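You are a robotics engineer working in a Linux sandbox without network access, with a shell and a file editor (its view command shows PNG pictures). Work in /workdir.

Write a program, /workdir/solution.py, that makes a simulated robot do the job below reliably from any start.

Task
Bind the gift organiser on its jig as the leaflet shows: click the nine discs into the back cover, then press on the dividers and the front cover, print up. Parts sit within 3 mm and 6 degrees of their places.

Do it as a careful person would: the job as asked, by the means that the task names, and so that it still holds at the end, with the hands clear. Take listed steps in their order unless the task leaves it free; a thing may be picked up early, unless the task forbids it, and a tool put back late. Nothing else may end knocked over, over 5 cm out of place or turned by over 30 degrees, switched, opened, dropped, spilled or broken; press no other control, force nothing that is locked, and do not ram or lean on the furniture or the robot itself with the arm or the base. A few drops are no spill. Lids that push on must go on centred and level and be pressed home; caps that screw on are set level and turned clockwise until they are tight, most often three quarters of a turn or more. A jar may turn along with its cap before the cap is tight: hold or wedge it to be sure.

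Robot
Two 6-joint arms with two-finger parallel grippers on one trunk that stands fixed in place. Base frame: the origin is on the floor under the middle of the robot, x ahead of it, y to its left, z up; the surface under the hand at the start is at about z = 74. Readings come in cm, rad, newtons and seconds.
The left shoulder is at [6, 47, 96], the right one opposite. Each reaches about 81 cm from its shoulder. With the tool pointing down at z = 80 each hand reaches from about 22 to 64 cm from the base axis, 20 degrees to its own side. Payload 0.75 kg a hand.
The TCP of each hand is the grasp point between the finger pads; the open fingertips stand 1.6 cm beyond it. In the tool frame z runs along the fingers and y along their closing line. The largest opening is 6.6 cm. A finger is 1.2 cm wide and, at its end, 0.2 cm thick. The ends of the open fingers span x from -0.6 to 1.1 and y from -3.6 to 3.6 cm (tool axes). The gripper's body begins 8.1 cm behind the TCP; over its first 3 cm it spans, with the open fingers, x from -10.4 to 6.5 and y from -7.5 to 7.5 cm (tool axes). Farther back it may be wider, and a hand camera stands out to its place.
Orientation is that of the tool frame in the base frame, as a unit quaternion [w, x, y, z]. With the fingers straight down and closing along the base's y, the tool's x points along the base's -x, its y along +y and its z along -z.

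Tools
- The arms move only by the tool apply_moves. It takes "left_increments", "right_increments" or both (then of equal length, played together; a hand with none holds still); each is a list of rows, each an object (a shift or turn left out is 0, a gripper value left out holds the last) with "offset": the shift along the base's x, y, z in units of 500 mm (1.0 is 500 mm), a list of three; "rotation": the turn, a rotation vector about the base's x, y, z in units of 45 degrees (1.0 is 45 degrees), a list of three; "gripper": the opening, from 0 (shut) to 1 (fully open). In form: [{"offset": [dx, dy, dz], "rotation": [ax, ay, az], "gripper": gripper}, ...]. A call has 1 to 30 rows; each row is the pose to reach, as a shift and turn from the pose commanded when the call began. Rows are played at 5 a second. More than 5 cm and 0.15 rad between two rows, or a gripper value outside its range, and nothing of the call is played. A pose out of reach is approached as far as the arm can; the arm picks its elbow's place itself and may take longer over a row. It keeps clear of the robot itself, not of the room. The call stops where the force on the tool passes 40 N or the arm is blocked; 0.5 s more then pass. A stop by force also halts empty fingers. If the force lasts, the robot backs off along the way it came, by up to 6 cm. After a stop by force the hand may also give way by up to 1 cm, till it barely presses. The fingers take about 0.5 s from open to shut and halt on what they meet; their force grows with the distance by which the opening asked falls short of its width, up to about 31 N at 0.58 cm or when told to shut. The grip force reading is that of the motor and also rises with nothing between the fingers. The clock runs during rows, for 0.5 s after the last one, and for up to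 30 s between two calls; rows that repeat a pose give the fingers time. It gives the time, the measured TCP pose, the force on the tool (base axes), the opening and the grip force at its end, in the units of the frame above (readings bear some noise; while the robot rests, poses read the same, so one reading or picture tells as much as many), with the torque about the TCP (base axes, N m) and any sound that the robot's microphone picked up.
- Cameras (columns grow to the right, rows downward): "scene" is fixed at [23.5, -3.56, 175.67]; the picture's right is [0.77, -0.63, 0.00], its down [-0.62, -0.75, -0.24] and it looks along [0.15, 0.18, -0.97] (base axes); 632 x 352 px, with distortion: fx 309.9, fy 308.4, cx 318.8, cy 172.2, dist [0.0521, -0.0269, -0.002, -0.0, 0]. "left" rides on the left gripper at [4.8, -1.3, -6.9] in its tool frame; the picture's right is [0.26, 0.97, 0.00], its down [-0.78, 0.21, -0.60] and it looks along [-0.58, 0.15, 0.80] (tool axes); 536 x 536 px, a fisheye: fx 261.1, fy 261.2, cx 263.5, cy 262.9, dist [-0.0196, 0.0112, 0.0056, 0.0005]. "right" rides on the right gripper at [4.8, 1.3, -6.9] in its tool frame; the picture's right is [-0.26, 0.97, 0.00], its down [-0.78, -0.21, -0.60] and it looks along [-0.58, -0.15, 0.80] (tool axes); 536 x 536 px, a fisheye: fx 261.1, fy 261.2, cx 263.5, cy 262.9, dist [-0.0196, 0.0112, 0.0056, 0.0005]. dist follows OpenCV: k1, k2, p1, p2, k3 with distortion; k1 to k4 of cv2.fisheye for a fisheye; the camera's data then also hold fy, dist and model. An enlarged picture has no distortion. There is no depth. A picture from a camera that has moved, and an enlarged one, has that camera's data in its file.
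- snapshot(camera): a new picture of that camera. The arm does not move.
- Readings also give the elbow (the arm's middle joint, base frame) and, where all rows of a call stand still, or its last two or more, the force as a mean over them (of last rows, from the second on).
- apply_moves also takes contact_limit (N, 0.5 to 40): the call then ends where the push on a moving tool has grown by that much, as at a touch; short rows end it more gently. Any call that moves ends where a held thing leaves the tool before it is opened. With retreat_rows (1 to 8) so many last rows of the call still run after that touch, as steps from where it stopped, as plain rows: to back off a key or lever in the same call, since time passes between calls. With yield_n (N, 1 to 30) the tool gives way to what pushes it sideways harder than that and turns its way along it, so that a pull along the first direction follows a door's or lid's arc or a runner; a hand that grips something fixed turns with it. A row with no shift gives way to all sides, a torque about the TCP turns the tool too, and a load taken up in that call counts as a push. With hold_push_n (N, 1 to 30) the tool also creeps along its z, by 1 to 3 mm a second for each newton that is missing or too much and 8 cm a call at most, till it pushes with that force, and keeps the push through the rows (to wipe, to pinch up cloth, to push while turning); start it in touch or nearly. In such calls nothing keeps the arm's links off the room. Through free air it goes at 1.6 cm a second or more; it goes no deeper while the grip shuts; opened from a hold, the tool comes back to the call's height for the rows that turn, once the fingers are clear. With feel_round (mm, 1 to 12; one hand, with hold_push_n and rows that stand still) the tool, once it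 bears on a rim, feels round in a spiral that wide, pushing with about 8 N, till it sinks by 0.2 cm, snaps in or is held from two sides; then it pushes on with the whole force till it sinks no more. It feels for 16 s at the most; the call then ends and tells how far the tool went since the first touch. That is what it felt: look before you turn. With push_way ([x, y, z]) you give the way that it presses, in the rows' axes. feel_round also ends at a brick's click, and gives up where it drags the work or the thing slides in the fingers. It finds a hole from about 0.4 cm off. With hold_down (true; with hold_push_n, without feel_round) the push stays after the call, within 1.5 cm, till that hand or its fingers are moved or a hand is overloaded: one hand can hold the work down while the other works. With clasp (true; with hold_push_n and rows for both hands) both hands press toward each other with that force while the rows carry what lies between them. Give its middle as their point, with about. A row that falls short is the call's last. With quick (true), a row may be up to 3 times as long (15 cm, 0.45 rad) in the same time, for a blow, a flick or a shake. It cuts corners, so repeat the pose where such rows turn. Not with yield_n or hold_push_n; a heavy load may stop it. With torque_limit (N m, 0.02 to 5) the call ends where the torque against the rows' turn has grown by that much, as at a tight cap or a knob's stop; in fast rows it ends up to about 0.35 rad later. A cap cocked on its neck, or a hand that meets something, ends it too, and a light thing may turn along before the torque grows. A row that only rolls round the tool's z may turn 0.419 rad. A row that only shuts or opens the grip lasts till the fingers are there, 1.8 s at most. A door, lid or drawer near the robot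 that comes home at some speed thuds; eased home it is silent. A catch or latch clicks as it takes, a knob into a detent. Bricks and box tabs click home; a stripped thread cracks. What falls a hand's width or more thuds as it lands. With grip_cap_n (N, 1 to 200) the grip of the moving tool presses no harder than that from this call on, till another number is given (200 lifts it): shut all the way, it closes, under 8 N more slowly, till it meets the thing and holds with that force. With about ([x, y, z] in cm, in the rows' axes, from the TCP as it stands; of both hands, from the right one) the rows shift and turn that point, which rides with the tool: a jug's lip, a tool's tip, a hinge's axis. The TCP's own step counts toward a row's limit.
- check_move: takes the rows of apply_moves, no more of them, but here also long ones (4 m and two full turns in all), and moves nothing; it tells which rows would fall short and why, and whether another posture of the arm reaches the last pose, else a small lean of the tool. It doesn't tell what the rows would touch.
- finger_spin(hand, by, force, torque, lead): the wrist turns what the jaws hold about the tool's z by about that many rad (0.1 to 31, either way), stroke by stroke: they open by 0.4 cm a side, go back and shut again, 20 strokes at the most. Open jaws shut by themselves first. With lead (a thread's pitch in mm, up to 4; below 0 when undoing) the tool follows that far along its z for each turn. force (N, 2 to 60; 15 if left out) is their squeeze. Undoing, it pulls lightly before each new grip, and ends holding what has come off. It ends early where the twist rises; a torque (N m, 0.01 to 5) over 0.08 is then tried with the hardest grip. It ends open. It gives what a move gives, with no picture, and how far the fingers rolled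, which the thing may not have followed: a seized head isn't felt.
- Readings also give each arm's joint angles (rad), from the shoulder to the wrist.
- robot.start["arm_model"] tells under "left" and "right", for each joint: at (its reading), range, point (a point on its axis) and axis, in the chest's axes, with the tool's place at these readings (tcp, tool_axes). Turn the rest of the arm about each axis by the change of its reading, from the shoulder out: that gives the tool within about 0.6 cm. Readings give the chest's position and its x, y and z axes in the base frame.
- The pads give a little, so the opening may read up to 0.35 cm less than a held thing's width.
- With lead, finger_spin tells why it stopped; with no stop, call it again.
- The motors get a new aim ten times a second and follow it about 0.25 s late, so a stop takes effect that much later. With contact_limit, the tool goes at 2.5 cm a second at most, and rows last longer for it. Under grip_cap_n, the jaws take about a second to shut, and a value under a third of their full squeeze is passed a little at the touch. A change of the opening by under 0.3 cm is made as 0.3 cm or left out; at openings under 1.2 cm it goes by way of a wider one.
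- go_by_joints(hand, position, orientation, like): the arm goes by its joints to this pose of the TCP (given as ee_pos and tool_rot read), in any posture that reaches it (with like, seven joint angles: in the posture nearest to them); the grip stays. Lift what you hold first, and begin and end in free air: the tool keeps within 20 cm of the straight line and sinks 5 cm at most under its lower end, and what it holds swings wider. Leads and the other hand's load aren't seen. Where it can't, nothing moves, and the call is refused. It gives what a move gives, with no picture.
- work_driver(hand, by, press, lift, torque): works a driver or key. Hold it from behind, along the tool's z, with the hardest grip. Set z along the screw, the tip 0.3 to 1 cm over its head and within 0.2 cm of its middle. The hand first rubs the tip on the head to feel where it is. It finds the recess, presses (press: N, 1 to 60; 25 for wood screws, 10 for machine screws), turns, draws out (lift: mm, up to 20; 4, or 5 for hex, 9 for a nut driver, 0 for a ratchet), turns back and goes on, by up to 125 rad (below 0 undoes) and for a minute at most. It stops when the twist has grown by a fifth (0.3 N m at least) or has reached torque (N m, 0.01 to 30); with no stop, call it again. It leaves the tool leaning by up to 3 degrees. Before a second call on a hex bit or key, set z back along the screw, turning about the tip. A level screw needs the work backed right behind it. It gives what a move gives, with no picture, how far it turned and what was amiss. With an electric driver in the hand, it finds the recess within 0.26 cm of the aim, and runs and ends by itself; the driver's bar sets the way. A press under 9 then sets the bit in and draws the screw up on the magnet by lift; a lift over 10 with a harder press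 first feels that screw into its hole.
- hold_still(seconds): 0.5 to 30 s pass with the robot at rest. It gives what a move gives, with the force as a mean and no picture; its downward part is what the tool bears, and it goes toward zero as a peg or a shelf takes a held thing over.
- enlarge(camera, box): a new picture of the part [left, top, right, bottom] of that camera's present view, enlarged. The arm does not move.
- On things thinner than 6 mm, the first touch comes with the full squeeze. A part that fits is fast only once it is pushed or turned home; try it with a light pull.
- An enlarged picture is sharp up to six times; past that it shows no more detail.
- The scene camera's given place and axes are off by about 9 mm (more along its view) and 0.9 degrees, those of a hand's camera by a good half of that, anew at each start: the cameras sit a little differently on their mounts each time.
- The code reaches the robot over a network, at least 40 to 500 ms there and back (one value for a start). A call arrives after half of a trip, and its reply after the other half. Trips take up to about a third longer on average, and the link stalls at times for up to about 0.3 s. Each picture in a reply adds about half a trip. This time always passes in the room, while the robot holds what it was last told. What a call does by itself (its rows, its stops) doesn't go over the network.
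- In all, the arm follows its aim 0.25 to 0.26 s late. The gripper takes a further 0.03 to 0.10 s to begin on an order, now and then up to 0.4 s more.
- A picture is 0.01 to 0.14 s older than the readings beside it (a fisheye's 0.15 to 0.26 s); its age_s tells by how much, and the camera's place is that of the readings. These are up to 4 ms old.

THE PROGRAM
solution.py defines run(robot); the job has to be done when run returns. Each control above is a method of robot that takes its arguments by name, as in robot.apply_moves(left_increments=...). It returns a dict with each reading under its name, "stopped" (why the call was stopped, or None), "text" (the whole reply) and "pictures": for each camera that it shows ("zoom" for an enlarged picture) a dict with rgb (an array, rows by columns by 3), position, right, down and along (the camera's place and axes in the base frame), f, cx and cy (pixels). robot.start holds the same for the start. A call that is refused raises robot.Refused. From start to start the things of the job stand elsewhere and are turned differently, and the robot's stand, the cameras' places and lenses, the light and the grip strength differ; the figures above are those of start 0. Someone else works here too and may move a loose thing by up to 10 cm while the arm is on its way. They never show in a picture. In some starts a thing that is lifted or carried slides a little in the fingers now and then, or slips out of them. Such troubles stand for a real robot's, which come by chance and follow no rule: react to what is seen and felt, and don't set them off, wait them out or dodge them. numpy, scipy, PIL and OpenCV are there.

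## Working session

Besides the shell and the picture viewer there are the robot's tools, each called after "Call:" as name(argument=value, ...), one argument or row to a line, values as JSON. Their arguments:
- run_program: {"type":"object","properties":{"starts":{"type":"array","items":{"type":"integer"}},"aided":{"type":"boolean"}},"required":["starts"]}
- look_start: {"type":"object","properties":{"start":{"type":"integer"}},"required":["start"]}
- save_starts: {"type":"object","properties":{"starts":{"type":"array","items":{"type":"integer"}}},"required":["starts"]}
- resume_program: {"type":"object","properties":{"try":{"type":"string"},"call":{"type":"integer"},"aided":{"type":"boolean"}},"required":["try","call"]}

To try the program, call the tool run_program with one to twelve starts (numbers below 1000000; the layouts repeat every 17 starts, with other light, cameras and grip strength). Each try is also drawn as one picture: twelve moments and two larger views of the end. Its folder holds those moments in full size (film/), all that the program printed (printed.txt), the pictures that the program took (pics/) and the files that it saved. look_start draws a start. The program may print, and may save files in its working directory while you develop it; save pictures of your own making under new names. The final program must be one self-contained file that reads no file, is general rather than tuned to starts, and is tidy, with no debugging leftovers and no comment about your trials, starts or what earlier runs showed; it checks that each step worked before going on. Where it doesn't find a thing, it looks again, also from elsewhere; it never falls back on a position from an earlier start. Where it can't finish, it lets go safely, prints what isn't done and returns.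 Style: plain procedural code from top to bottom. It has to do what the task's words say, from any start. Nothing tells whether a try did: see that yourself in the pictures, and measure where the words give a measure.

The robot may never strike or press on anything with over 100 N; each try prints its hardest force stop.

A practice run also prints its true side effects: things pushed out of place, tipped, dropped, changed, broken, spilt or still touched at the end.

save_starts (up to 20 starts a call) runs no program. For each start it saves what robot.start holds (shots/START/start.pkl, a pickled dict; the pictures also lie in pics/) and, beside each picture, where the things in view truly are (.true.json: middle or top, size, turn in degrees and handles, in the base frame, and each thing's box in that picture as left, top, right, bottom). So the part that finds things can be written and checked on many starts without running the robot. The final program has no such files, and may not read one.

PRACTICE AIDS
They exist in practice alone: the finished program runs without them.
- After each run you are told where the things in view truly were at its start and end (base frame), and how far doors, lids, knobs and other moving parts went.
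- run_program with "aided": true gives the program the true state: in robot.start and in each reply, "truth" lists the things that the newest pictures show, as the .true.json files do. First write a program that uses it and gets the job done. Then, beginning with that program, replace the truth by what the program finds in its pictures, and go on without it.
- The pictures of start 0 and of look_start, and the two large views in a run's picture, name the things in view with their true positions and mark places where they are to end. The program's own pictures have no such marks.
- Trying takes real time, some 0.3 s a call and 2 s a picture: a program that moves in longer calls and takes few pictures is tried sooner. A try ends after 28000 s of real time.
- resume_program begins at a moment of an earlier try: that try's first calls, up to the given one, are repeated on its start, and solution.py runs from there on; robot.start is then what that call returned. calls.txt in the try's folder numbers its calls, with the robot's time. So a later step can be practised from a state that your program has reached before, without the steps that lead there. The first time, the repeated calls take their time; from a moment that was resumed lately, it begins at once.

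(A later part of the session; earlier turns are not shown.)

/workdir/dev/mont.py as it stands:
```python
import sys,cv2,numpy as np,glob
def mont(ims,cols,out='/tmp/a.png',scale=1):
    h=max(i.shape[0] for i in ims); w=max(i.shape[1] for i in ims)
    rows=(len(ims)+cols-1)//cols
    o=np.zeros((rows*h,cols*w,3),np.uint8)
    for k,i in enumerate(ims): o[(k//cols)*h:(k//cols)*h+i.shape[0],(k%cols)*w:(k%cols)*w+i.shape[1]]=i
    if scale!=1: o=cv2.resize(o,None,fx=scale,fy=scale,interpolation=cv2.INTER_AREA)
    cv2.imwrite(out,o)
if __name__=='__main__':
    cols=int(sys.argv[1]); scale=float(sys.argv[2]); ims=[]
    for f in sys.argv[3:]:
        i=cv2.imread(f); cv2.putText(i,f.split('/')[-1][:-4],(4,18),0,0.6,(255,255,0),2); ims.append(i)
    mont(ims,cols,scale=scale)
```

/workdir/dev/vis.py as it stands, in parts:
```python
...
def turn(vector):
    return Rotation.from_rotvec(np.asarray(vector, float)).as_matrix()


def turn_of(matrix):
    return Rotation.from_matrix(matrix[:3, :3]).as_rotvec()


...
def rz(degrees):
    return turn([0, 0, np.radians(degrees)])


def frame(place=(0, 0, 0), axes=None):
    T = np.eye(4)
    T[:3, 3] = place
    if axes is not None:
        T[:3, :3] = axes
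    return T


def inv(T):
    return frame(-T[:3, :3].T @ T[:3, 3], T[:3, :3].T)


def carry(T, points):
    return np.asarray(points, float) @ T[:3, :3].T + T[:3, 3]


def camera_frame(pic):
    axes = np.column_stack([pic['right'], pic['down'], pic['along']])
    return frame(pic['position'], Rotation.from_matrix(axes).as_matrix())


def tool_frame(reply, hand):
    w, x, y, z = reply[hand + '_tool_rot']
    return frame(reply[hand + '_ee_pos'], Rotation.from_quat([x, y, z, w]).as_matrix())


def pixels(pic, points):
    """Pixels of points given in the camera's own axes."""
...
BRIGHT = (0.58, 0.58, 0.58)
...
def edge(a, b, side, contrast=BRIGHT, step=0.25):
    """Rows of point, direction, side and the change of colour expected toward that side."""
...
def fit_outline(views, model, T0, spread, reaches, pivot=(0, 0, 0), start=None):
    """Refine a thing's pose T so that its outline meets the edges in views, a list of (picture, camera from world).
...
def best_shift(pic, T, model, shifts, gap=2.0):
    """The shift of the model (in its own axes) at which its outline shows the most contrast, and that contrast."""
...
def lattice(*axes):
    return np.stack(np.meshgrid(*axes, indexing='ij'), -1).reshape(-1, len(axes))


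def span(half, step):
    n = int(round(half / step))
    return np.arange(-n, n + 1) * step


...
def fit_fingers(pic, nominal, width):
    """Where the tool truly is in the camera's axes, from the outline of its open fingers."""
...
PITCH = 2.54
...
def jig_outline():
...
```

```bash
cd /workdir/dev; cat >> vis.py <<'E'


# ---------------------------------------------------------------- discs and their holder
# A disc's frame has x along its axis. The holder's has its origin on its top, and x along the discs' axes.

RADIUS = 1.6
HALF_THICK = 0.35
BLUE = (0, 0, 1)
SEATS = [np.array([7.0 * i, 5.2 * j, 0.7]) for j in (-1, 0, 1) for i in (-1, 0, 1)]


def disc_outline(centre, eye, lowest, contrast, step=0.2):
    """The outline of an upright disc as seen from eye, without what lies under the height lowest."""
    rounding = 0.25
    ray = (centre - eye) / np.linalg.norm(centre - eye)
    e1 = np.cross(ray, [1, 0, 0])
    e1 /= np.linalg.norm(e1)
    angles = np.linspace(0, 2 * np.pi, 240)[:, None]
    out = np.cos(angles) * e1 + np.sin(angles) * np.cross(ray, e1)
    for _ in range(3):
        radial = out * [0, 1, 1]
        radial /= np.maximum(np.linalg.norm(radial, axis=1, keepdims=True), 1e-9)
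        P = centre + (RADIUS - rounding) * radial + (HALF_THICK - rounding) * np.sign(out) * [1, 0, 0] + rounding * out
        rays = (P - eye) / np.linalg.norm(P - eye, axis=1, keepdims=True)
        out = out - (out * rays).sum(1, keepdims=True) * rays
        out /= np.linalg.norm(out, axis=1, keepdims=True)
    flat = np.diff(P, axis=0)
    flat -= np.outer(flat @ ray, ray)
    way = np.r_[0, np.cumsum(np.linalg.norm(flat, axis=1))]
    at = np.arange(step / 2, way[-1], step)
    P, out = (np.column_stack([np.interp(at, way, a[:, k]) for k in range(3)]) for a in (P, out))
    along = np.cross(out, P - eye)
    along /= np.linalg.norm(along, axis=1, keepdims=True)
    return np.hstack([P, along, out, np.tile(contrast, (len(P), 1))])[P[:, 2] > lowest]


def holder_outline(eye, seats, step=0.5):
    parts = [disc_outline(SEATS[k], eye, 0.2, BLUE, step / 2) for k in seats]
    corners = np.array([[10, 8, 0], [-10, 8, 0], [-10, -8, 0], [10, -8, 0], [10, 8, 0]], float)
    for a, b in zip(corners[:-1], corners[1:]):
        inward = np.cross([0, 0, 1], b - a) / np.linalg.norm(b - a)
        side_shows = (eye - a) @ inward < 0
        parts.append(edge(a, b, inward, BRIGHT if side_shows else (0.8, 0, -0.6), step))
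    return np.vstack(parts)
E
cat > mot.py <<'E'


# ---------------------------------------------------------------- moving the arms

HANDS = ('left', 'right')
DOWN = np.diag([-1.0, 1.0, -1.0])
JOINTS = [0, 1, 3, 4, 5, 6]
SLACK = np.array([0.004, 0.015, 0.011, 0.006, 0.009, 0.008])
state = {}


def tool(hand):
    """The tool's pose as the arm reads it."""
    return tool_frame(state['reply'], hand)


def joints(hand):
    return np.array(state['reply'][hand + '_joint angles'])[JOINTS]


def jacobian(hand):
    arm = state['robot'].start['arm_model'][hand]
    T, points, axes = np.eye(4), [], []
    for j, angle in zip(JOINTS, joints(hand)):
        point, axis = np.array(arm['point'][j]), np.array(arm['axis'][j])
        points.append(carry(T, point))
        axes.append(T[:3, :3] @ axis)
        T = T @ frame(point, turn(axis * (angle - arm['at'][j]))) @ frame(-point)
    return np.vstack([np.cross(axes, carry(T, arm['tcp']) - np.array(points)).T, np.array(axes).T])


def gap(T, goal):
    """The shift and turn that lead from T to goal."""
    return np.r_[goal[:3, 3] - T[:3, 3], turn_of(goal[:3, :3] @ T[:3, :3].T)]


def play(hand, steps, grip=None, **options):
    """Play rows of shift (cm) and turn (rad), and keep count of how far each joint trails its command."""
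    rows = [{'offset': (s[:3] / 50).tolist(), 'rotation': (s[3:] / (np.pi / 4)).tolist()} for s in np.array(steps, float)]
    if grip is not None:
        rows[0]['gripper'] = float(np.clip(grip / 6.6, 0, 1))
    before, J = joints(hand), jacobian(hand)
    reply = state['robot'].apply_moves(**{hand + '_increments': rows}, **options)
    state['reply'] = reply
    moved = joints(hand) - before
    asked = np.linalg.solve((J + jacobian(hand)) / 2, steps[-1])
    trail = np.clip(state['trail'][hand] + asked - moved, -SLACK, SLACK)
    state['trail'][hand] = np.where(np.abs(moved) > 0.004, np.sign(moved) * SLACK, trail)
    if reply['stopped']:
        state['trail'][hand] = np.zeros(6)
    LOG(hand, steps, grip, options, reply)
    return reply


def shift(hand, step, pace=3.5, rest=0, **options):
    """One straight move by a shift and turn, eased at both ends; pace is the mean length of a row."""
    step = np.r_[step, np.zeros(6 - len(step))]
    n = int(max(1, np.ceil(np.linalg.norm(step[:3]) / pace), np.ceil(np.linalg.norm(step[3:]) / 0.11)))
    if n + rest > 30:
        shift(hand, step / 2, pace, 0, **options)
        return shift(hand, step / 2, pace, rest, **options)
    t = np.arange(1, n + 1) / n
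    t -= 0.25 * np.sin(2 * np.pi * t) / (2 * np.pi)
    return play(hand, np.outer(np.r_[t, np.ones(rest)], step), **options)


def go(hand, goal, **options):
    """Move straight to a pose, with enough extra for the joints to break loose from their friction."""
    step = gap(tool(hand), goal)
    J = jacobian(hand)
    turns = np.linalg.solve(J, step)
    needed = np.abs(turns) * np.maximum(np.linalg.norm(J[:3], axis=0), 8) > 0.025
    extra = np.where(needed, np.sign(turns) * SLACK - state['trail'][hand], -turns)
    return shift(hand, step + J @ extra, **options)


def settle(hand, goal, within=(0.05, 0.05, 0.1), tries=6):
    """Creep up to a pose until the reading is within so many cm of it along the tool's axes."""
    for _ in range(tries):
        step = gap(tool(hand), goal)
        if (np.abs(step[:3] @ goal[:3, :3]) < within).all() and np.linalg.norm(step[3:]) < 0.02:
            return True
        go(hand, goal, rest=1)
    return False


def set_grip(hand, width):
    return play(hand, np.zeros((2, 6)), grip=width)


# ---------------------------------------------------------------- looking

def look(hand):
    """A picture from a hand's camera, and the transform from the world to that camera's true axes."""
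    pic = state['robot'].snapshot(camera=hand)['pictures'][hand]
    read = camera_frame(pic) @ state['nominal'][hand]
    truly = frame(read[:3, 3], state['skew'][hand] @ read[:3, :3])
    return pic, state['mount'][hand] @ inv(truly)


def as_read(hand, T):
    """What the arm has to read for the tool to be truly at T."""
    return frame(T[:3, 3], state['skew'][hand].T @ T[:3, :3])


def truly(hand):
    T = tool(hand)
    return frame(T[:3, 3], state['skew'][hand] @ T[:3, :3])


def begin(robot):
    state.update(robot=robot, reply=robot.start, trail={h: np.zeros(6) for h in HANDS},
                 skew={h: np.eye(3) for h in HANDS}, nominal={}, mount={})
E
cat > devlog.py <<'E'

import pickle
np.set_printoptions(precision=2, suppress=True, linewidth=170)
LOGF=open('log.txt','w'); NCALL=[0]
def P(*a): print(*a,file=LOGF,flush=True)
def LOG(hand,steps,grip,options,r):
    extra=[l for l in r['text'].split('\n') if not l.startswith(('clock','left','right','chest','truth'))]
    P(r['clock'],hand[0],np.array(steps[-1])[:3],len(steps),'' if grip is None else 'g%.1f'%grip,options or '','p',np.array(r[hand+'_ee_pos']),'F',r[hand+'_contact_force'],'w',r[hand+'_width'],r[hand+'_gripper_force'],' | '.join(extra)[:200])
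def vec(T): return np.r_[np.degrees(turn_of(T)),T[:3,3]]
def save(name,obj): pickle.dump(obj,open(name+'.pkl','wb'))
def truth(pat,r=None):
    r=r or state['robot'].snapshot(camera='scene')
    return [t for t in r.get('truth',[]) if pat in t['name']]
def ptruth(pat,r=None):
    for t in truth(pat,r): P('   T',t['name'],t.get('centre'),t.get('yaw'),t.get('tilt'),t.get('foot_top_z'))
def zoom_at(cam,pic,C,p,half):
    u,v=pixels(pic,carry(C,p)); return state['robot'].enlarge(camera=cam,box=[int(u-half),int(v-half),int(u+half),int(v+half)])
E
cat > e2.py <<'E'
def calib(hand):
    pic=state['robot'].snapshot(camera=hand)['pictures'][hand]
    state['nominal'][hand]=inv(camera_frame(pic))@tool(hand)
    state['mount'][hand],q=fit_fingers(pic,state['nominal'][hand],6.6); P('mount',vec(inv(state['nominal'][hand])@state['mount'][hand]),q)
def see_jig(hand,J,wide=0.8,yaws=(0,)):
    pic,C=look(hand); M=jig_outline(); best=None
    for a in yaws:
        T=J@frame(axes=rz(a)); s,sc=best_shift(pic,C@T,M,lattice(span(wide,.2),span(wide,.2),span(.5,.5)))
        if best is None or sc>best[0]: best=(sc,T@frame(s))
    T,ok=fit_outline([(pic,C)],M,J,[3,3,3,2,2,2],[5,3,2,2],start=best[1])
    E=J[:3,:3]@T[:3,:3].T; p=tool(hand)[:3,3]
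    state['skew'][hand]=E@state['skew'][hand]
    T=frame(p+E@(T[:3,3]-p),J[:3,:3]); P('jig',vec(T),ok.mean(),'skew',np.degrees(turn_of(state['skew'][hand])))
    return T,pic,C@frame(p,E.T)@frame(-p)
def run(robot):
    begin(robot); h='left'
    calib(h)
    go('right',frame([32,-38,108],DOWN))
    R=rz(-90)@DOWN
    J=frame([39.4,17.75,76.57])
    go(h,frame([39.4,17,88],R),rest=2)
    J,_,_=see_jig(h,J,1.6,span(6,2))
    H=frame([39.3,33.8,75.6],rz(5)); seats=list(range(9))
    for n,dx in enumerate((0,0.1,-0.2)):
        k=seats[0]
        go(h,as_read(h,H@frame(SEATS[k]+[0,0,7],R)),grip=2.2,rest=2)
        pic,C=look(h)
        model=lambda T: holder_outline(inv(C@T)[:3,3],seats)
        s,sc=best_shift(pic,C@H,model(H),lattice(span(1.5,.15),span(1.5,.15),[0]))
        H,ok=fit_outline([(pic,C)],model,H,[1,1,4,2,2,.4],[6,4,3,2],start=H@frame(s))
        P('holder',vec(H),sc,ok.mean()); save('hold%d'%n,(pic,C@H,seats,ok))
        G=H@frame(SEATS[k]+[0,-0.15,1.8],R)
        go(h,as_read(h,frame([0,0,2.2])@G)); settle(h,as_read(h,frame([0,0,2.2])@G),(.15,.1,.3))
        go(h,as_read(h,G),pace=.6); settle(h,as_read(h,G),(.15,.07,.15))
        set_grip(h,0); seats.pop(0)
        go(h,frame([0,0,5])@tool(h),pace=1.5)
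        X=(n-4)*PITCH
        A=lambda z,dx=0: as_read(h,J@frame([X+dx,-0.15,z+1.8],R))
        go(h,A(5)); go(h,A(2.4)); settle(h,A(2.4),(.15,.1,.2))
        J,pic,C=see_jig(h,J); save('held%d'%n,(pic,C,J,state['mount'][h]))
        zoom_at(h,pic,C,carry(truly(h),[0,0,2.5]),70)
        go(h,A(1.9,dx),pace=.4); settle(h,A(1.9,dx),(.15,.03,.15))
        P('at',vec(inv(J)@truly(h)))
        for i in range(9):
            r=shift(h,[0,0,-.4],pace=.2,rest=2); P('at',vec(inv(J)@truly(h)))
            if r['left_contact_force'][2]>26: break
        J2,pic,C=see_jig(h,J); r=zoom_at(h,pic,C,carry(truly(h),[0,0,2.5]),70); ptruth('binding disc',r)
        go(h,frame([0,0,0.3])@tool(h)); set_grip(h,1.5)
        go(h,frame([0,0,5])@tool(h),pace=1.5)
    J2,pic,C=see_jig(h,J); r=zoom_at(h,pic,C,carry(J,[-7.6,0,0]),90); ptruth('binding disc',r)
E
cat vis.py mot.py devlog.py e2.py > ../solution.py
```

```text
(no output)
```

Call:
run_program(
  starts=[8],
  aided=true,
)

```text
start 8: the program ran to its end; ended at 160 s after 121 calls; force stops 0; side effects: none; picture: runs/008_start8/film.png
truly, at the start (base frame, cm): gold binding disc middle [31.9, 38.4, 76.3], turned -85.0 degrees; gold binding disc middle [32.3, 33.2, 76.3], turned -85.0 degrees; gold binding disc middle [32.7, 28.0, 76.3], turned -85.0 degrees; gold binding disc middle [38.8, 39.0, 76.3], turned -85.0 degrees; gold binding disc middle [39.3, 33.8, 76.3], turned -85.0 degrees; gold binding disc middle [39.7, 28.6, 76.3], turned -85.0 degrees; gold binding disc middle [45.8, 39.5, 76.3], turned -85.0 degrees; gold binding disc middle [46.2, 34.4, 76.3], turned -85.0 degrees; gold binding disc middle [46.7, 29.2, 76.3], turned -85.0 degrees; green budget divider middle [39.4, -19.9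, 84.7], turned 90.0 degrees; yellow gifts divider middle [39.4, -10.9, 84.7], turned 90.0 degrees; pink cards divider middle [39.4, -22.9, 84.7], turned 90.0 degrees; purple party divider middle [39.4, -13.9, 84.7], turned 90.0 degrees; blue menu divider middle [39.4, -16.9, 84.7], turned 90.0 degrees; floral front cover middle [39.4, -26.0, 84.7], turned -90.0 degrees; red check back cover middle [39.4, 7.8, 76.7], turned -90.0 degrees
truly, at the end (base frame, cm): gold binding disc middle [32.4, 38.5, 76.3], turned -85.0 degrees; gold binding disc middle [32.8, 33.3, 76.3], turned -86.0 degrees; gold binding disc middle [31.8, 17.8, 77.2], turned -90.0 degrees; gold binding disc middle [46.3, 39.8, 76.3], turned -85.0 degrees; gold binding disc middle [46.7, 34.7, 76.3], turned -86.0 degrees; gold binding disc middle [34.4, 17.8, 77.2], turned -90.0 degrees; green budget divider middle [39.4, -19.9, 84.7], turned 90.0 degrees; yellow gifts divider middle [39.4, -10.9, 84.7], turned 90.0 degrees; pink cards divider middle [39.4, -22.9, 84.7], turned 90.0 degrees; purple party divider middle [39.4, -13.9, 84.7], turned 90.0 degrees; blue menu divider middle [39.4, -16.9, 84.7], turned 90.0 degrees; floral front cover middle [39.4, -26.0, 84.7], turned -90.0 degrees; red check back cover middle [39.4, 7.7, 76.7], turned -90.0 degrees; binding jig middle [39.4, 8.0, 76.2], turned -90.0 degrees; disc holder middle [39.8, 34.0, 74.8], turned -85.0 degrees; leaflet middle [71.1, 7.7, 87.3], turned -85.0 degrees
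```

```bash
cd /workdir/dev; d=$(ls -d ../runs/* | tail -1); grep -v '76.3\] -85' $d/log.txt | cut -c1-200 | head -90; python3 mont.py 4 0.75 $d/pics/*zoom.png
```

```text
mount [ 0.07  0.   -0.09  0.39 -0.    0.42] 1.0
3.7 r [ -3.09 -37.22  10.75] 12   p [ 32.79 -38.   109.23] F [10.7, 3.8, 5.2] w 6.61 0.0 
7.9 l [  3.07 -21.72 -20.89] 17   p [39.22 17.48 87.08] F [-8.6, 9.1, 1.9] w 6.61 0.0 
jig [ 0.    0.    0.   39.51 18.32 76.7 ] 0.8741935483870967 skew [ 0.67 -1.03  3.15]
10.6 l [-6.7  10.94 -3.02] 6 g2.2  p [32.58 27.94 83.85] F [8.1, -6.6, -2.8] w 2.17 0.1 
holder [ 0.72  0.24  4.43 39.37 34.27 75.76] 0.4856609096903796 0.6156156156156156
12.4 l [ 0.03  0.78 -4.42] 2   p [32.87 28.63 80.44] F [2.3, -2.5, 4.6] w 2.17 0.1 
13.7 l [ 0.2  -0.94  0.4 ] 2   p [32.74 28.1  80.44] F [-8.2, 6.6, 1.2] w 2.17 0.1 
14.9 l [0.22 0.69 0.53] 2   p [32.82 28.68 80.25] F [7.9, -6.9, -4.8] w 2.17 0.0 
16.1 l [-0.14 -0.72 -0.39] 2   p [32.83 28.09 80.64] F [-5.2, 4.4, 2.3] w 2.17 0.2 
17.4 l [-0.25  0.96 -0.66] 2   p [32.88 28.61 80.29] F [2.9, -2.1, 3.8] w 2.17 0.0 
18.6 l [ 0.58 -1.13  1.47] 2   p [32.89 28.12 80.6 ] F [-2.0, 2.1, -6.9] w 2.17 0.0 
19.8 l [-0.31  0.93 -0.61] 2   p [32.74 28.62 80.14] F [8.0, -6.6, -3.5] w 2.17 0.1 
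21.7 l [ 0.23 -0.86 -2.48] 5   p [32.95 28.1  78.32] F [-6.0, 6.1, 4.0] w 2.17 0.0 
22.9 l [-1.    1.35 -0.49] 2   p [32.37 28.72 78.06] F [1.3, -2.4, 3.6] w 2.17 0.0 
24.1 l [ 1.89 -1.52  1.43] 2   p [33.19 28.09 78.23] F [-1.4, 0.2, -5.0] w 2.17 0.1 
25.4 l [-1.56  0.92 -0.4 ] 2   p [32.52 28.68 78.24] F [6.8, -3.8, -6.4] w 2.17 0.0 
26.6 l [ 1.05 -0.69 -0.57] 2   p [33.22 28.01 78.29] F [-7.6, 4.5, 4.2] w 2.17 0.0 
27.8 l [-1.16  0.73  0.48] 2   p [32.35 28.73 77.99] F [9.0, -4.4, -7.6] w 2.17 0.0 
29.2 l [ 1.62 -1.04  0.58] 2   p [33.41 27.93 78.44] F [-2.2, 1.5, -5.2] w 2.17 0.0 
30.6 l [0. 0. 0.] 2 g0.0  p [33.58 27.83 78.47] F [1.6, -1.5, 0.1] w 0.55 32.7 
32.2 l [-0.16  0.25  5.03] 4   p [33.44 27.98 83.13] F [-1.8, 0.2, -8.2] w 0.55 33.2 
33.9 l [-4.57 -9.84 -0.63] 4   p [29.24 18.24 83.49] F [-6.4, 8.0, -0.5] w 0.55 33.3 
35.0 l [-0.07  0.44 -3.09] 1   p [29.31 18.2  80.75] F [1.7, -2.2, 5.0] w 0.55 33.0 
jig [ 0.    0.    0.   39.55 18.2  76.72] 0.7548387096774194 skew [-0.02 -0.89  3.17]
37.2 l [ 0.43 -0.57  0.13] 2   p [29.52 18.1  80.58] F [-5.6, 9.7, 1.5] w 0.55 33.0 
38.5 l [-0.24 -0.17 -0.16] 2   p [29.28 17.83 80.45] F [-8.6, 7.9, 2.0] w 0.55 33.3 
39.7 l [0.43 0.59 0.62] 2   p [29.64 18.22 80.36] F [7.2, -8.8, -2.2] w 0.55 33.0 
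41.0 l [-0.82 -0.2   0.09] 2   p [29.14 18.2  80.37] F [7.5, -6.9, -6.6] w 0.55 33.1 
42.2 l [ 1.18 -0.97  0.48] 2   p [29.85 17.68 80.57] F [-1.3, 2.5, -5.0] w 0.55 32.7 
43.5 l [-1.39  1.23 -0.6 ] 2   p [28.91 18.31 80.37] F [5.9, -7.7, -5.3] w 0.55 33.2 
44.7 l [ 1.14 -0.78 -0.56] 2   p [29.75 17.86 80.49] F [-6.1, 6.9, 3.9] w 0.55 33.2 
at [126.93 126.41   0.82  -9.8   -0.34   3.77]
46.4 l [ 0.   0.  -0.4] 4   p [29.85 17.75 80.35] F [-5.7, 7.6, 7.0] w 0.55 32.7 
at [126.77 126.25   1.    -9.7   -0.45   3.63]
48.0 l [ 0.   0.  -0.4] 4   p [29.99 17.74 80.36] F [-5.1, 9.9, 18.0] w 0.55 32.9 
at [126.69 126.17   1.01  -9.56  -0.46   3.64]
49.7 l [ 0.   0.  -0.4] 4   p [30.18 17.73 80.35] F [-5.0, 10.6, 25.9] w 0.55 32.9 
at [126.28 125.93   1.2   -9.37  -0.47   3.63]
51.3 l [ 0.   0.  -0.4] 4   p [30.33 17.68 80.33] F [-4.8, 11.1, 27.9] w 0.55 32.7 
at [126.04 125.69   1.39  -9.22  -0.52   3.61]
jig [ 0.    0.    0.   39.6  18.19 76.74] 0.8 skew [ 0.41 -0.98  3.2 ]
   T gold binding disc [32.7, 38.4, 76.3] -84.0 10 [74.7, 77.9]
   T gold binding disc [33.3, 33.2, 76.3] -84.0 10 [74.7, 77.9]
   T gold binding disc [30.3, 17.9, 78.2] -90.0 2 [76.6, 79.8]
   T gold binding disc [39.7, 39.2, 76.3] -84.0 10 [74.7, 77.9]
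   T gold binding disc [40.2, 34.0, 76.3] -84.0 10 [74.7, 77.9]
   T gold binding disc [40.8, 28.8, 76.3] -84.0 10 [74.7, 77.9]
   T gold binding disc [46.7, 40.0, 76.3] -83.0 12 [74.5, 78.1]
   T gold binding disc [47.2, 34.7, 76.3] -84.0 10 [74.7, 77.9]
   T gold binding disc [47.7, 29.6, 76.3] -84.0 10 [74.7, 77.9]
53.3 l [ 0.36 -0.43  1.66] 1   p [30.35 17.67 80.34] F [-4.6, 9.2, -0.8] w 0.55 32.8 
54.7 l [0. 0. 0.] 2 g1.5  p [30.21 17.49 80.36] F [-1.6, 5.0, 1.5] w 1.54 0.1 
56.4 l [ 0.05 -0.05  5.05] 4   p [30.23 17.49 84.33] F [0.1, 1.0, -7.5] w 1.54 0.0 
58.7 l [ 9.41 12.01 -1.45] 7 g2.2  p [39.51 29.04 84.13] F [-9.9, 4.8, 0.9] w 2.23 0.1 
holder [ 0.91  1.2   5.52 40.36 34.47 76.01] 0.26954465276062517 0.35973597359735976
60.5 l [ 1.81  0.09 -3.52] 2   p [41.2  29.06 80.69] F [-9.7, 4.2, 3.4] w 2.23 0.0 
61.7 l [-1.47  0.46 -0.56] 2   p [40.38 29.35 80.27] F [2.6, -2.0, 2.1] w 2.23 0.0 
63.0 l [ 1.99 -1.1   1.85] 2   p [41.42 28.82 80.74] F [-2.2, 1.7, -3.6] w 2.23 0.0 
64.2 l [-1.53  0.98 -0.6 ] 2   p [40.35 29.39 80.43] F [9.8, -6.3, -5.9] w 2.23 0.0 
65.4 l [ 1.22 -0.73 -0.54] 2   p [41.46 28.91 80.81] F [-8.5, 5.6, 3.0] w 2.23 0.1 
66.7 l [-1.57  0.88 -0.65] 2   p [40.6  29.31 80.47] F [1.2, -2.2, 3.0] w 2.23 0.0 
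67.9 l [ 0.97 -0.66  1.2 ] 2   p [40.93 29.03 80.42] F [7.2, -4.1, -3.3] w 2.23 0.0 
70.0 l [-0.43  0.45 -3.22] 6   p [40.83 29.19 78.43] F [2.5, -1.6, 4.7] w 2.23 0.0 
71.2 l [ 0.52 -0.46  0.44] 2   p [41.02 29.04 78.51] F [-10.1, 5.7, 1.4] w 2.23 0.0 
72.4 l [-0.05  0.21  0.63] 2   p [40.88 29.23 78.3 ] F [8.8, -6.2, -3.4] w 2.23 0.2 
73.9 l [0. 0. 0.] 2 g0.0  p [40.86 29.24 78.31] F [7.4, -3.8, 0.1] w 0.55 33.4 
75.5 l [ 0.52 -0.14  5.49] 4   p [41.13 29.2  83.26] F [-1.8, -0.1, -7.2] w 0.55 32.8 
77.3 l [ -9.84 -11.35  -0.26] 5   p [32.03 18.14 83.73] F [4.0, -3.9, -2.6] w 0.55 32.9 
78.6 l [-0.49  0.05 -3.97] 2   p [31.85 17.74 80.87] F [2.1, -1.3, 5.1] w 0.55 33.3 
79.9 l [0.47 0.54 1.22] 2   p [31.82 18.29 80.77] F [5.7, -7.2, -5.3] w 0.55 32.8 
81.1 l [ 0.14 -0.69  0.14] 2   p [31.97 17.9  80.78] F [6.4, -7.1, -4.2] w 0.55 32.9 
82.4 l [-0.15  0.57  0.13] 2   p [31.76 18.19 80.9 ] F [6.1, -7.6, -6.3] w 0.55 33.2 
83.6 l [ 0.61 -0.8  -0.67] 2   p [32.32 17.79 81.05] F [-5.9, 7.6, 1.5] w 0.55 32.6 
84.8 l [-1.35  1.07 -0.62] 2   p [31.5  18.33 80.77] F [3.0, -1.4, 2.4] w 0.55 33.0 
86.1 l [ 1.55 -0.95  0.61] 2   p [32.29 17.7  81.14] F [-7.3, 6.8, 3.3] w 0.55 32.8 
jig [ 0.    0.    0.   39.58 18.2  76.74] 0.8032258064516129 skew [ 0.5  -0.96  3.2 ]
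89.1 l [-0.95  0.89 -1.19] 5   p [31.95 18.18 80.28] F [-0.1, -1.5, 3.9] w 0.55 32.8 
90.3 l [ 0.69 -0.97  1.79] 2   p [32.23 17.89 80.64] F [-0.8, 3.0, -6.1] w 0.55 33.0 
91.5 l [-0.42  0.64 -0.68] 2   p [31.92 18.19 80.17] F [7.2, -8.9, -4.3] w 0.55 32.8 
92.8 l [ 0.4  -0.63  0.74] 2   p [32.1  18.11 80.62] F [0.0, 0.8, -7.1] w 0.55 33.2 
94.1 l [-0.84  0.55 -1.83] 2   p [31.76 18.03 80.33] F [2.5, -2.3, 4.0] w 0.55 32.9 
95.3 l [ 1.01 -0.06  0.58] 2   p [32.5  18.02 80.66] F [-7.3, 8.4, 1.6] w 0.55 32.8 
96.5 l [-0.85 -0.25  0.48] 2   p [31.76 18.1  80.19] F [8.9, -8.4, -4.5] w 0.55 33.1 
at [127.62 126.62  -0.71  -7.82  -0.1    3.45]
98.2 l [ 0.   0.  -0.4] 4   p [31.78 17.96 80.18] F [4.7, -4.4, -1.1] w 0.55 33.4 
at [127.57 126.03  -0.5   -7.8   -0.24   3.44]
99.8 l [ 0.   0.  -0.4] 4   p [31.86 17.77 80.19] F [3.3, -1.8, 2.5] w 0.55 32.9 
at [127.26 125.53  -0.66  -7.72  -0.43   3.45]
101.5 l [ 0.   0.  -0.4] 4   p [31.94 17.62 80.13] F [-0.1, -0.5, 5.8] w 0.55 33.3 
```

View /tmp/a.png

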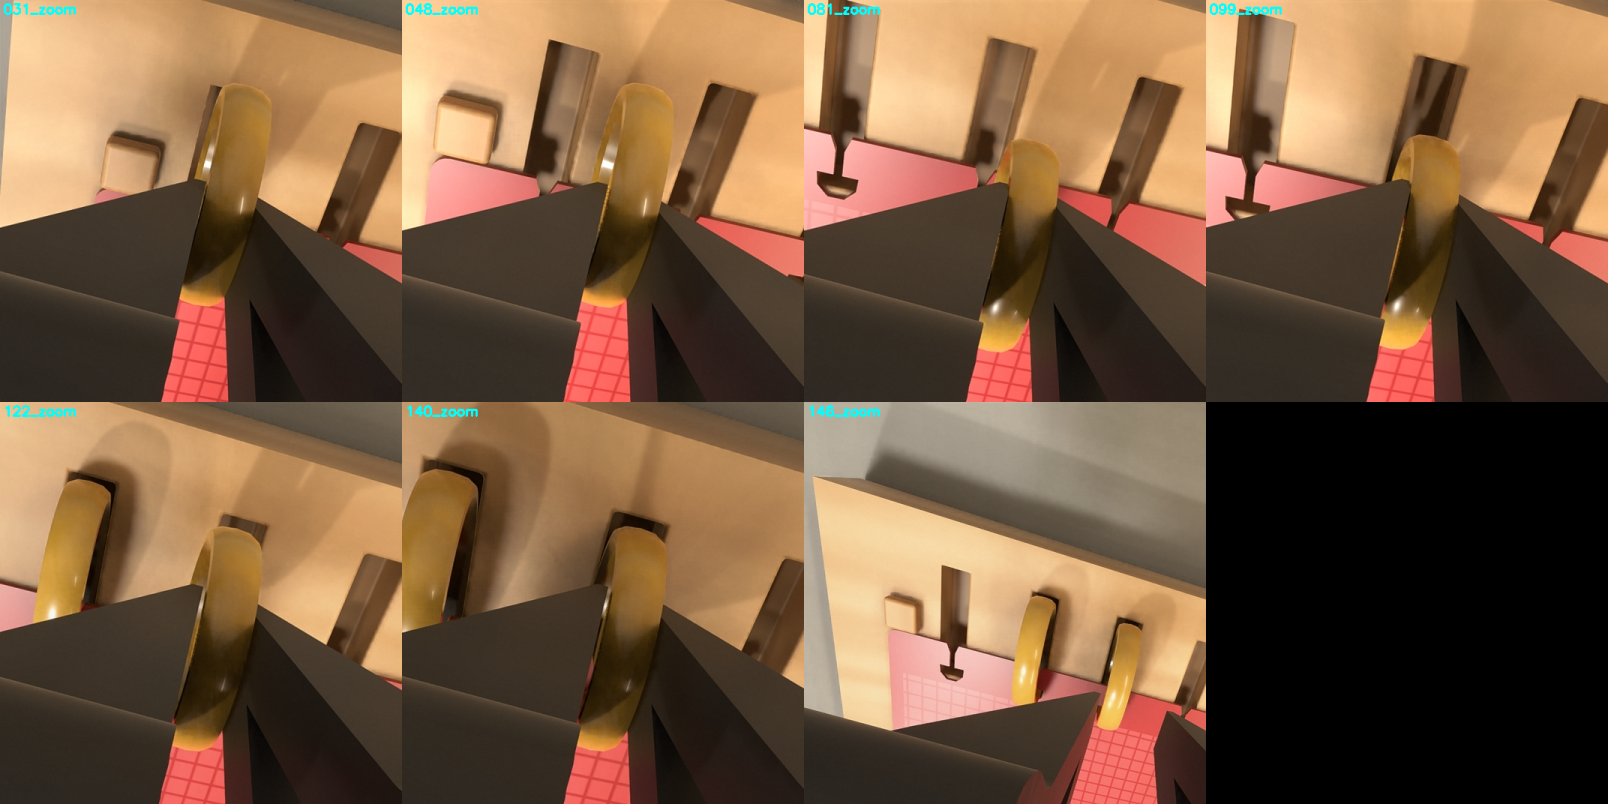

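```bash
cd /workdir/dev; d=$(ls -d ../runs/* | tail -1); grep -v '76.3\] -8' $d/log.txt | cut -c1-200 | awk 'NR>90' | grep -v '^1[0-9.]* l .* 2   p' | head -60
cat >> devlog.py <<'E'
CALLS=[]
_LOG=LOG
def LOG(hand,steps,grip,options,r):
    _LOG(hand,steps,grip,options,r); CALLS.append((hand,np.array(steps),{k:v for k,v in r.items() if k not in('pictures','text','truth')}))
E
cat > e3.py <<'E'
def run(robot):
    begin(robot); rng=np.random.default_rng(0)
    shift('right',gap(tool('right'),frame([32,-38,108],DOWN)))
    h='left';R=rz(-90)@DOWN
    for p in ([33,18,86],[48,19,86]):
        shift(h,gap(tool(h),frame(p,R)),rest=2)
        x=np.zeros(6)
        for i in range(70):
            if i%10==0: amp=rng.choice([1,1.5,2.5])*np.array([4,15,11,6,9,8])*1e-3
            y=rng.uniform(-1,1,6)*amp if i%3 else x
            shift(h,jacobian(h)@(y-x),rest=1); x=y
    save('calls',(CALLS,robot.start['arm_model']))
E
cat vis.py mot.py devlog.py e3.py > ../solution.py
```

```text
   T gold binding disc [26.8, 55.1, 75.6] -83.0 90 [74.0, 77.2]
   T gold binding disc [31.9, 17.1, 78.0] -91.0 4 [76.3, 79.7]
108.4 l [ 0.67 -0.76  1.94] 1   p [31.97 17.66 79.93] F [-10.3, 12.3, 0.4] w 0.55 33.0 
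109.9 l [0. 0. 0.] 2 g1.5  p [32.14 17.39 80.06] F [-2.7, 3.8, 0.3] w 1.54 0.0 
111.5 l [-0.05  0.28  5.05] 4   p [32.03 17.55 84.3 ] F [-1.2, -0.2, -7.7] w 1.54 0.0 
113.9 l [15.93 12.75 -2.  ] 8 g2.2  p [48.   29.72 83.68] F [-12.8, 4.3, 0.2] w 2.26 0.1 
holder [ 0.81  0.24  5.83 40.16 34.2  75.78] 0.2984070129172825 0.41403508771929826
117.4 l [ 0.09  0.18 -2.1 ] 4   p [47.68 29.57 78.05] F [3.3, -2.5, 4.2] w 2.26 0.0 
118.8 l [0. 0. 0.] 2 g0.0  p [47.62 29.59 77.91] F [1.3, -1.1, 7.4] w 0.55 32.3 
120.8 l [ 0.96 -0.41  6.77] 5   p [47.9  29.54 82.61] F [-2.3, 0.6, -7.0] w 0.55 33.0 
122.9 l [-13.9  -11.58   0.37] 6   p [34.53 18.15 83.75] F [9.0, -8.9, -3.7] w 0.55 32.9 
jig [ 0.    0.    0.   39.53 18.16 76.71] 0.7129032258064516 skew [ 0.59 -1.03  3.17]
134.5 l [-0.19 -0.54 -1.5 ] 5   p [34.32 18.06 80.56] F [1.5, 0.0, 4.8] w 0.55 32.6 
at [126.94 127.51   0.72  -5.18   0.09   3.46]
143.7 l [ 0.   0.  -0.4] 4   p [34.34 18.32 79.81] F [0.4, -1.1, 4.0] w 0.55 33.2 
at [126.68 127.61   0.73  -5.19   0.16   3.1 ]
145.4 l [ 0.   0.  -0.4] 4   p [34.37 18.32 79.52] F [0.2, -1.6, 3.8] w 0.55 33.1 
at [126.68 127.61   0.55  -5.16   0.16   2.81]
147.0 l [ 0.   0.  -0.4] 4   p [34.42 18.28 79.16] F [-1.7, -1.3, 5.5] w 0.55 32.7 
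at [126.43 127.53   0.55  -5.11   0.12   2.45]
148.6 l [ 0.   0.  -0.4] 4   p [34.44 18.08 78.83] F [0.4, -1.8, 7.9] w 0.55 33.1 
at [126.1  127.37   0.39  -5.09  -0.08   2.12]
150.3 l [ 0.   0.  -0.4] 4   p [34.46 18.04 78.83] F [-1.4, -2.1, 19.5] w 0.55 32.7 heard: snap
at [126.02 127.29   0.39  -5.07  -0.12   2.12]
151.9 l [ 0.   0.  -0.4] 4   p [34.48 17.99 78.84] F [-3.2, 0.2, 24.9] w 0.55 33.1 
at [125.86 127.12   0.23  -5.05  -0.17   2.13]
153.5 l [ 0.   0.  -0.4] 4   p [34.49 17.97 78.84] F [-6.5, 3.9, 32.9] w 0.55 32.9 
at [125.86 127.12   0.23  -5.04  -0.19   2.13]
jig [ 0.    0.    0.   39.59 18.13 76.69] 0.7 skew [ 0.44 -0.91  3.18]
   T gold binding disc [26.8, 55.1, 75.6] -83.0 90 [74.0, 77.2]
   T gold binding disc [31.8, 17.8, 77.2] -90.0 52 [75.0, 79.4]
   T gold binding disc [34.4, 17.7, 77.2] -90.0 2 [75.5, 78.8]
155.6 l [ 0.74 -0.75  1.99] 1   p [34.44 17.96 78.92] F [-12.0, 9.6, 0.9] w 0.55 32.7 
156.8 l [0. 0. 0.] 2 g1.5  p [34.79 17.89 79.04] F [-2.3, 1.8, 2.3] w 1.54 0.1 
158.5 l [-0.02 -0.02  5.  ] 4   p [34.63 18.18 82.8 ] F [-0.9, 1.4, -8.2] w 1.54 0.0 
jig [ 0.    0.    0.   39.56 18.22 76.71] 0.8096774193548387 skew [ 0.67 -0.98  3.18]
   T gold binding disc [26.8, 55.1, 75.6] -83.0 90 [74.0, 77.2]
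   T gold binding disc [31.8, 17.8, 77.2] -90.0 52 [75.0, 79.4]
   T gold binding disc [34.4, 17.8, 77.2] -90.0 1 [75.6, 78.8]
```

Call:
run_program(
  starts=[8,3],
)

```text
start 8: the program ran to its end; ended at 184 s after 143 calls; force stops 0; side effects: none; picture: runs/009_start8/film.png
truly, at the start (base frame, cm): gold binding disc middle [31.9, 38.4, 76.3], turned -85.0 degrees; gold binding disc middle [32.3, 33.2, 76.3], turned -85.0 degrees; gold binding disc middle [32.7, 28.0, 76.3], turned -85.0 degrees; gold binding disc middle [38.8, 39.0, 76.3], turned -85.0 degrees; gold binding disc middle [39.3, 33.8, 76.3], turned -85.0 degrees; gold binding disc middle [39.7, 28.6, 76.3], turned -85.0 degrees; gold binding disc middle [45.8, 39.5, 76.3], turned -85.0 degrees; gold binding disc middle [46.2, 34.4, 76.3], turned -85.0 degrees; gold binding disc middle [46.7, 29.2, 76.3], turned -85.0 degrees; green budget divider middle [39.4, -19.9, 84.7], turned 90.0 degrees; yellow gifts divider middle [39.4, -10.9, 84.7], turned 90.0 degrees; pink cards divider middle [39.4, -22.9, 84.7], turned 90.0 degrees; purple party divider middle [39.4, -13.9, 84.7], turned 90.0 degrees; blue menu divider middle [39.4, -16.9, 84.7], turned 90.0 degrees; floral front cover middle [39.4, -26.0, 84.7], turned -90.0 degrees; red check back cover middle [39.4, 7.8, 76.7], turned -90.0 degrees
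truly, at the end (base frame, cm): gold binding disc middle [31.9, 38.4, 76.3], turned -85.0 degrees; gold binding disc middle [32.3, 33.2, 76.3], turned -85.0 degrees; gold binding disc middle [32.7, 28.0, 76.3], turned -85.0 degrees; gold binding disc middle [38.8, 39.0, 76.3], turned -85.0 degrees; gold binding disc middle [39.3, 33.8, 76.3], turned -85.0 degrees; gold binding disc middle [39.7, 28.6, 76.3], turned -85.0 degrees; gold binding disc middle [45.8, 39.5, 76.3], turned -85.0 degrees; gold binding disc middle [46.2, 34.4, 76.3], turned -85.0 degrees; gold binding disc middle [46.7, 29.2, 76.3], turned -85.0 degrees; green budget divider middle [39.4, -19.9, 84.7], turned 90.0 degrees; yellow gifts divider middle [39.4, -10.9, 84.7], turned 90.0 degrees; pink cards divider middle [39.4, -22.9, 84.7], turned 90.0 degrees; purple party divider middle [39.4, -13.9, 84.7], turned 90.0 degrees; blue menu divider middle [39.4, -16.9, 84.7], turned 90.0 degrees; floral front cover middle [39.4, -26.0, 84.7], turned -90.0 degrees; red check back cover middle [39.4, 7.8, 76.7], turned -90.0 degrees

start 3: the program ran to its end; ended at 198 s after 143 calls; force stops 0; side effects: none; picture: runs/009_start3/film.png
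truly, at the start (base frame, cm): gold binding disc middle [43.4, 39.5, 76.3], turned -87.0 degrees; gold binding disc middle [43.7, 34.3, 76.3], turned -87.0 degrees; gold binding disc middle [44.0, 29.1, 76.3], turned -87.0 degrees; gold binding disc middle [50.3, 39.9, 76.3], turned -87.0 degrees; gold binding disc middle [50.6, 34.7, 76.3], turned -87.0 degrees; gold binding disc middle [50.9, 29.5, 76.3], turned -87.0 degrees; gold binding disc middle [57.3, 40.3, 76.3], turned -87.0 degrees; gold binding disc middle [57.6, 35.1, 76.3], turned -87.0 degrees; gold binding disc middle [57.9, 29.9, 76.3], turned -87.0 degrees; green budget divider middle [50.4, -20.8, 84.7], turned 81.0 degrees; yellow gifts divider middle [51.8, -11.9, 84.7], turned 81.0 degrees; pink cards divider middle [50.0, -23.8, 84.7], turned 81.0 degrees; purple party divider middle [51.4, -14.9, 84.7], turned 81.0 degrees; blue menu divider middle [50.9, -17.8, 84.7], turned 81.0 degrees; floral front cover middle [49.5, -26.8, 84.7], turned -99.0 degrees; disc holder middle [50.6, 34.7, 74.8], turned -87.0 degrees
truly, at the end (base frame, cm): gold binding disc middle [43.4, 39.5, 76.3], turned -87.0 degrees; gold binding disc middle [43.7, 34.3, 76.3], turned -87.0 degrees; gold binding disc middle [44.0, 29.1, 76.3], turned -87.0 degrees; gold binding disc middle [50.3, 39.9, 76.3], turned -87.0 degrees; gold binding disc middle [50.6, 34.7, 76.3], turned -87.0 degrees; gold binding disc middle [50.9, 29.5, 76.3], turned -87.0 degrees; gold binding disc middle [57.3, 40.3, 76.3], turned -87.0 degrees; gold binding disc middle [57.6, 35.1, 76.3], turned -87.0 degrees; gold binding disc middle [57.9, 29.9, 76.3], turned -87.0 degrees; green budget divider middle [50.4, -20.8, 84.7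], turned 81.0 degrees; yellow gifts divider middle [51.8, -11.9, 84.7], turned 81.0 degrees; pink cards divider middle [50.0, -23.8, 84.7], turned 81.0 degrees; purple party divider middle [51.4, -14.9, 84.7], turned 81.0 degrees; blue menu divider middle [50.9, -17.8, 84.7], turned 81.0 degrees; floral front cover middle [49.5, -26.8, 84.7], turned -99.0 degrees; red check back cover middle [49.4, 7.8, 76.7], turned -90.0 degrees
```

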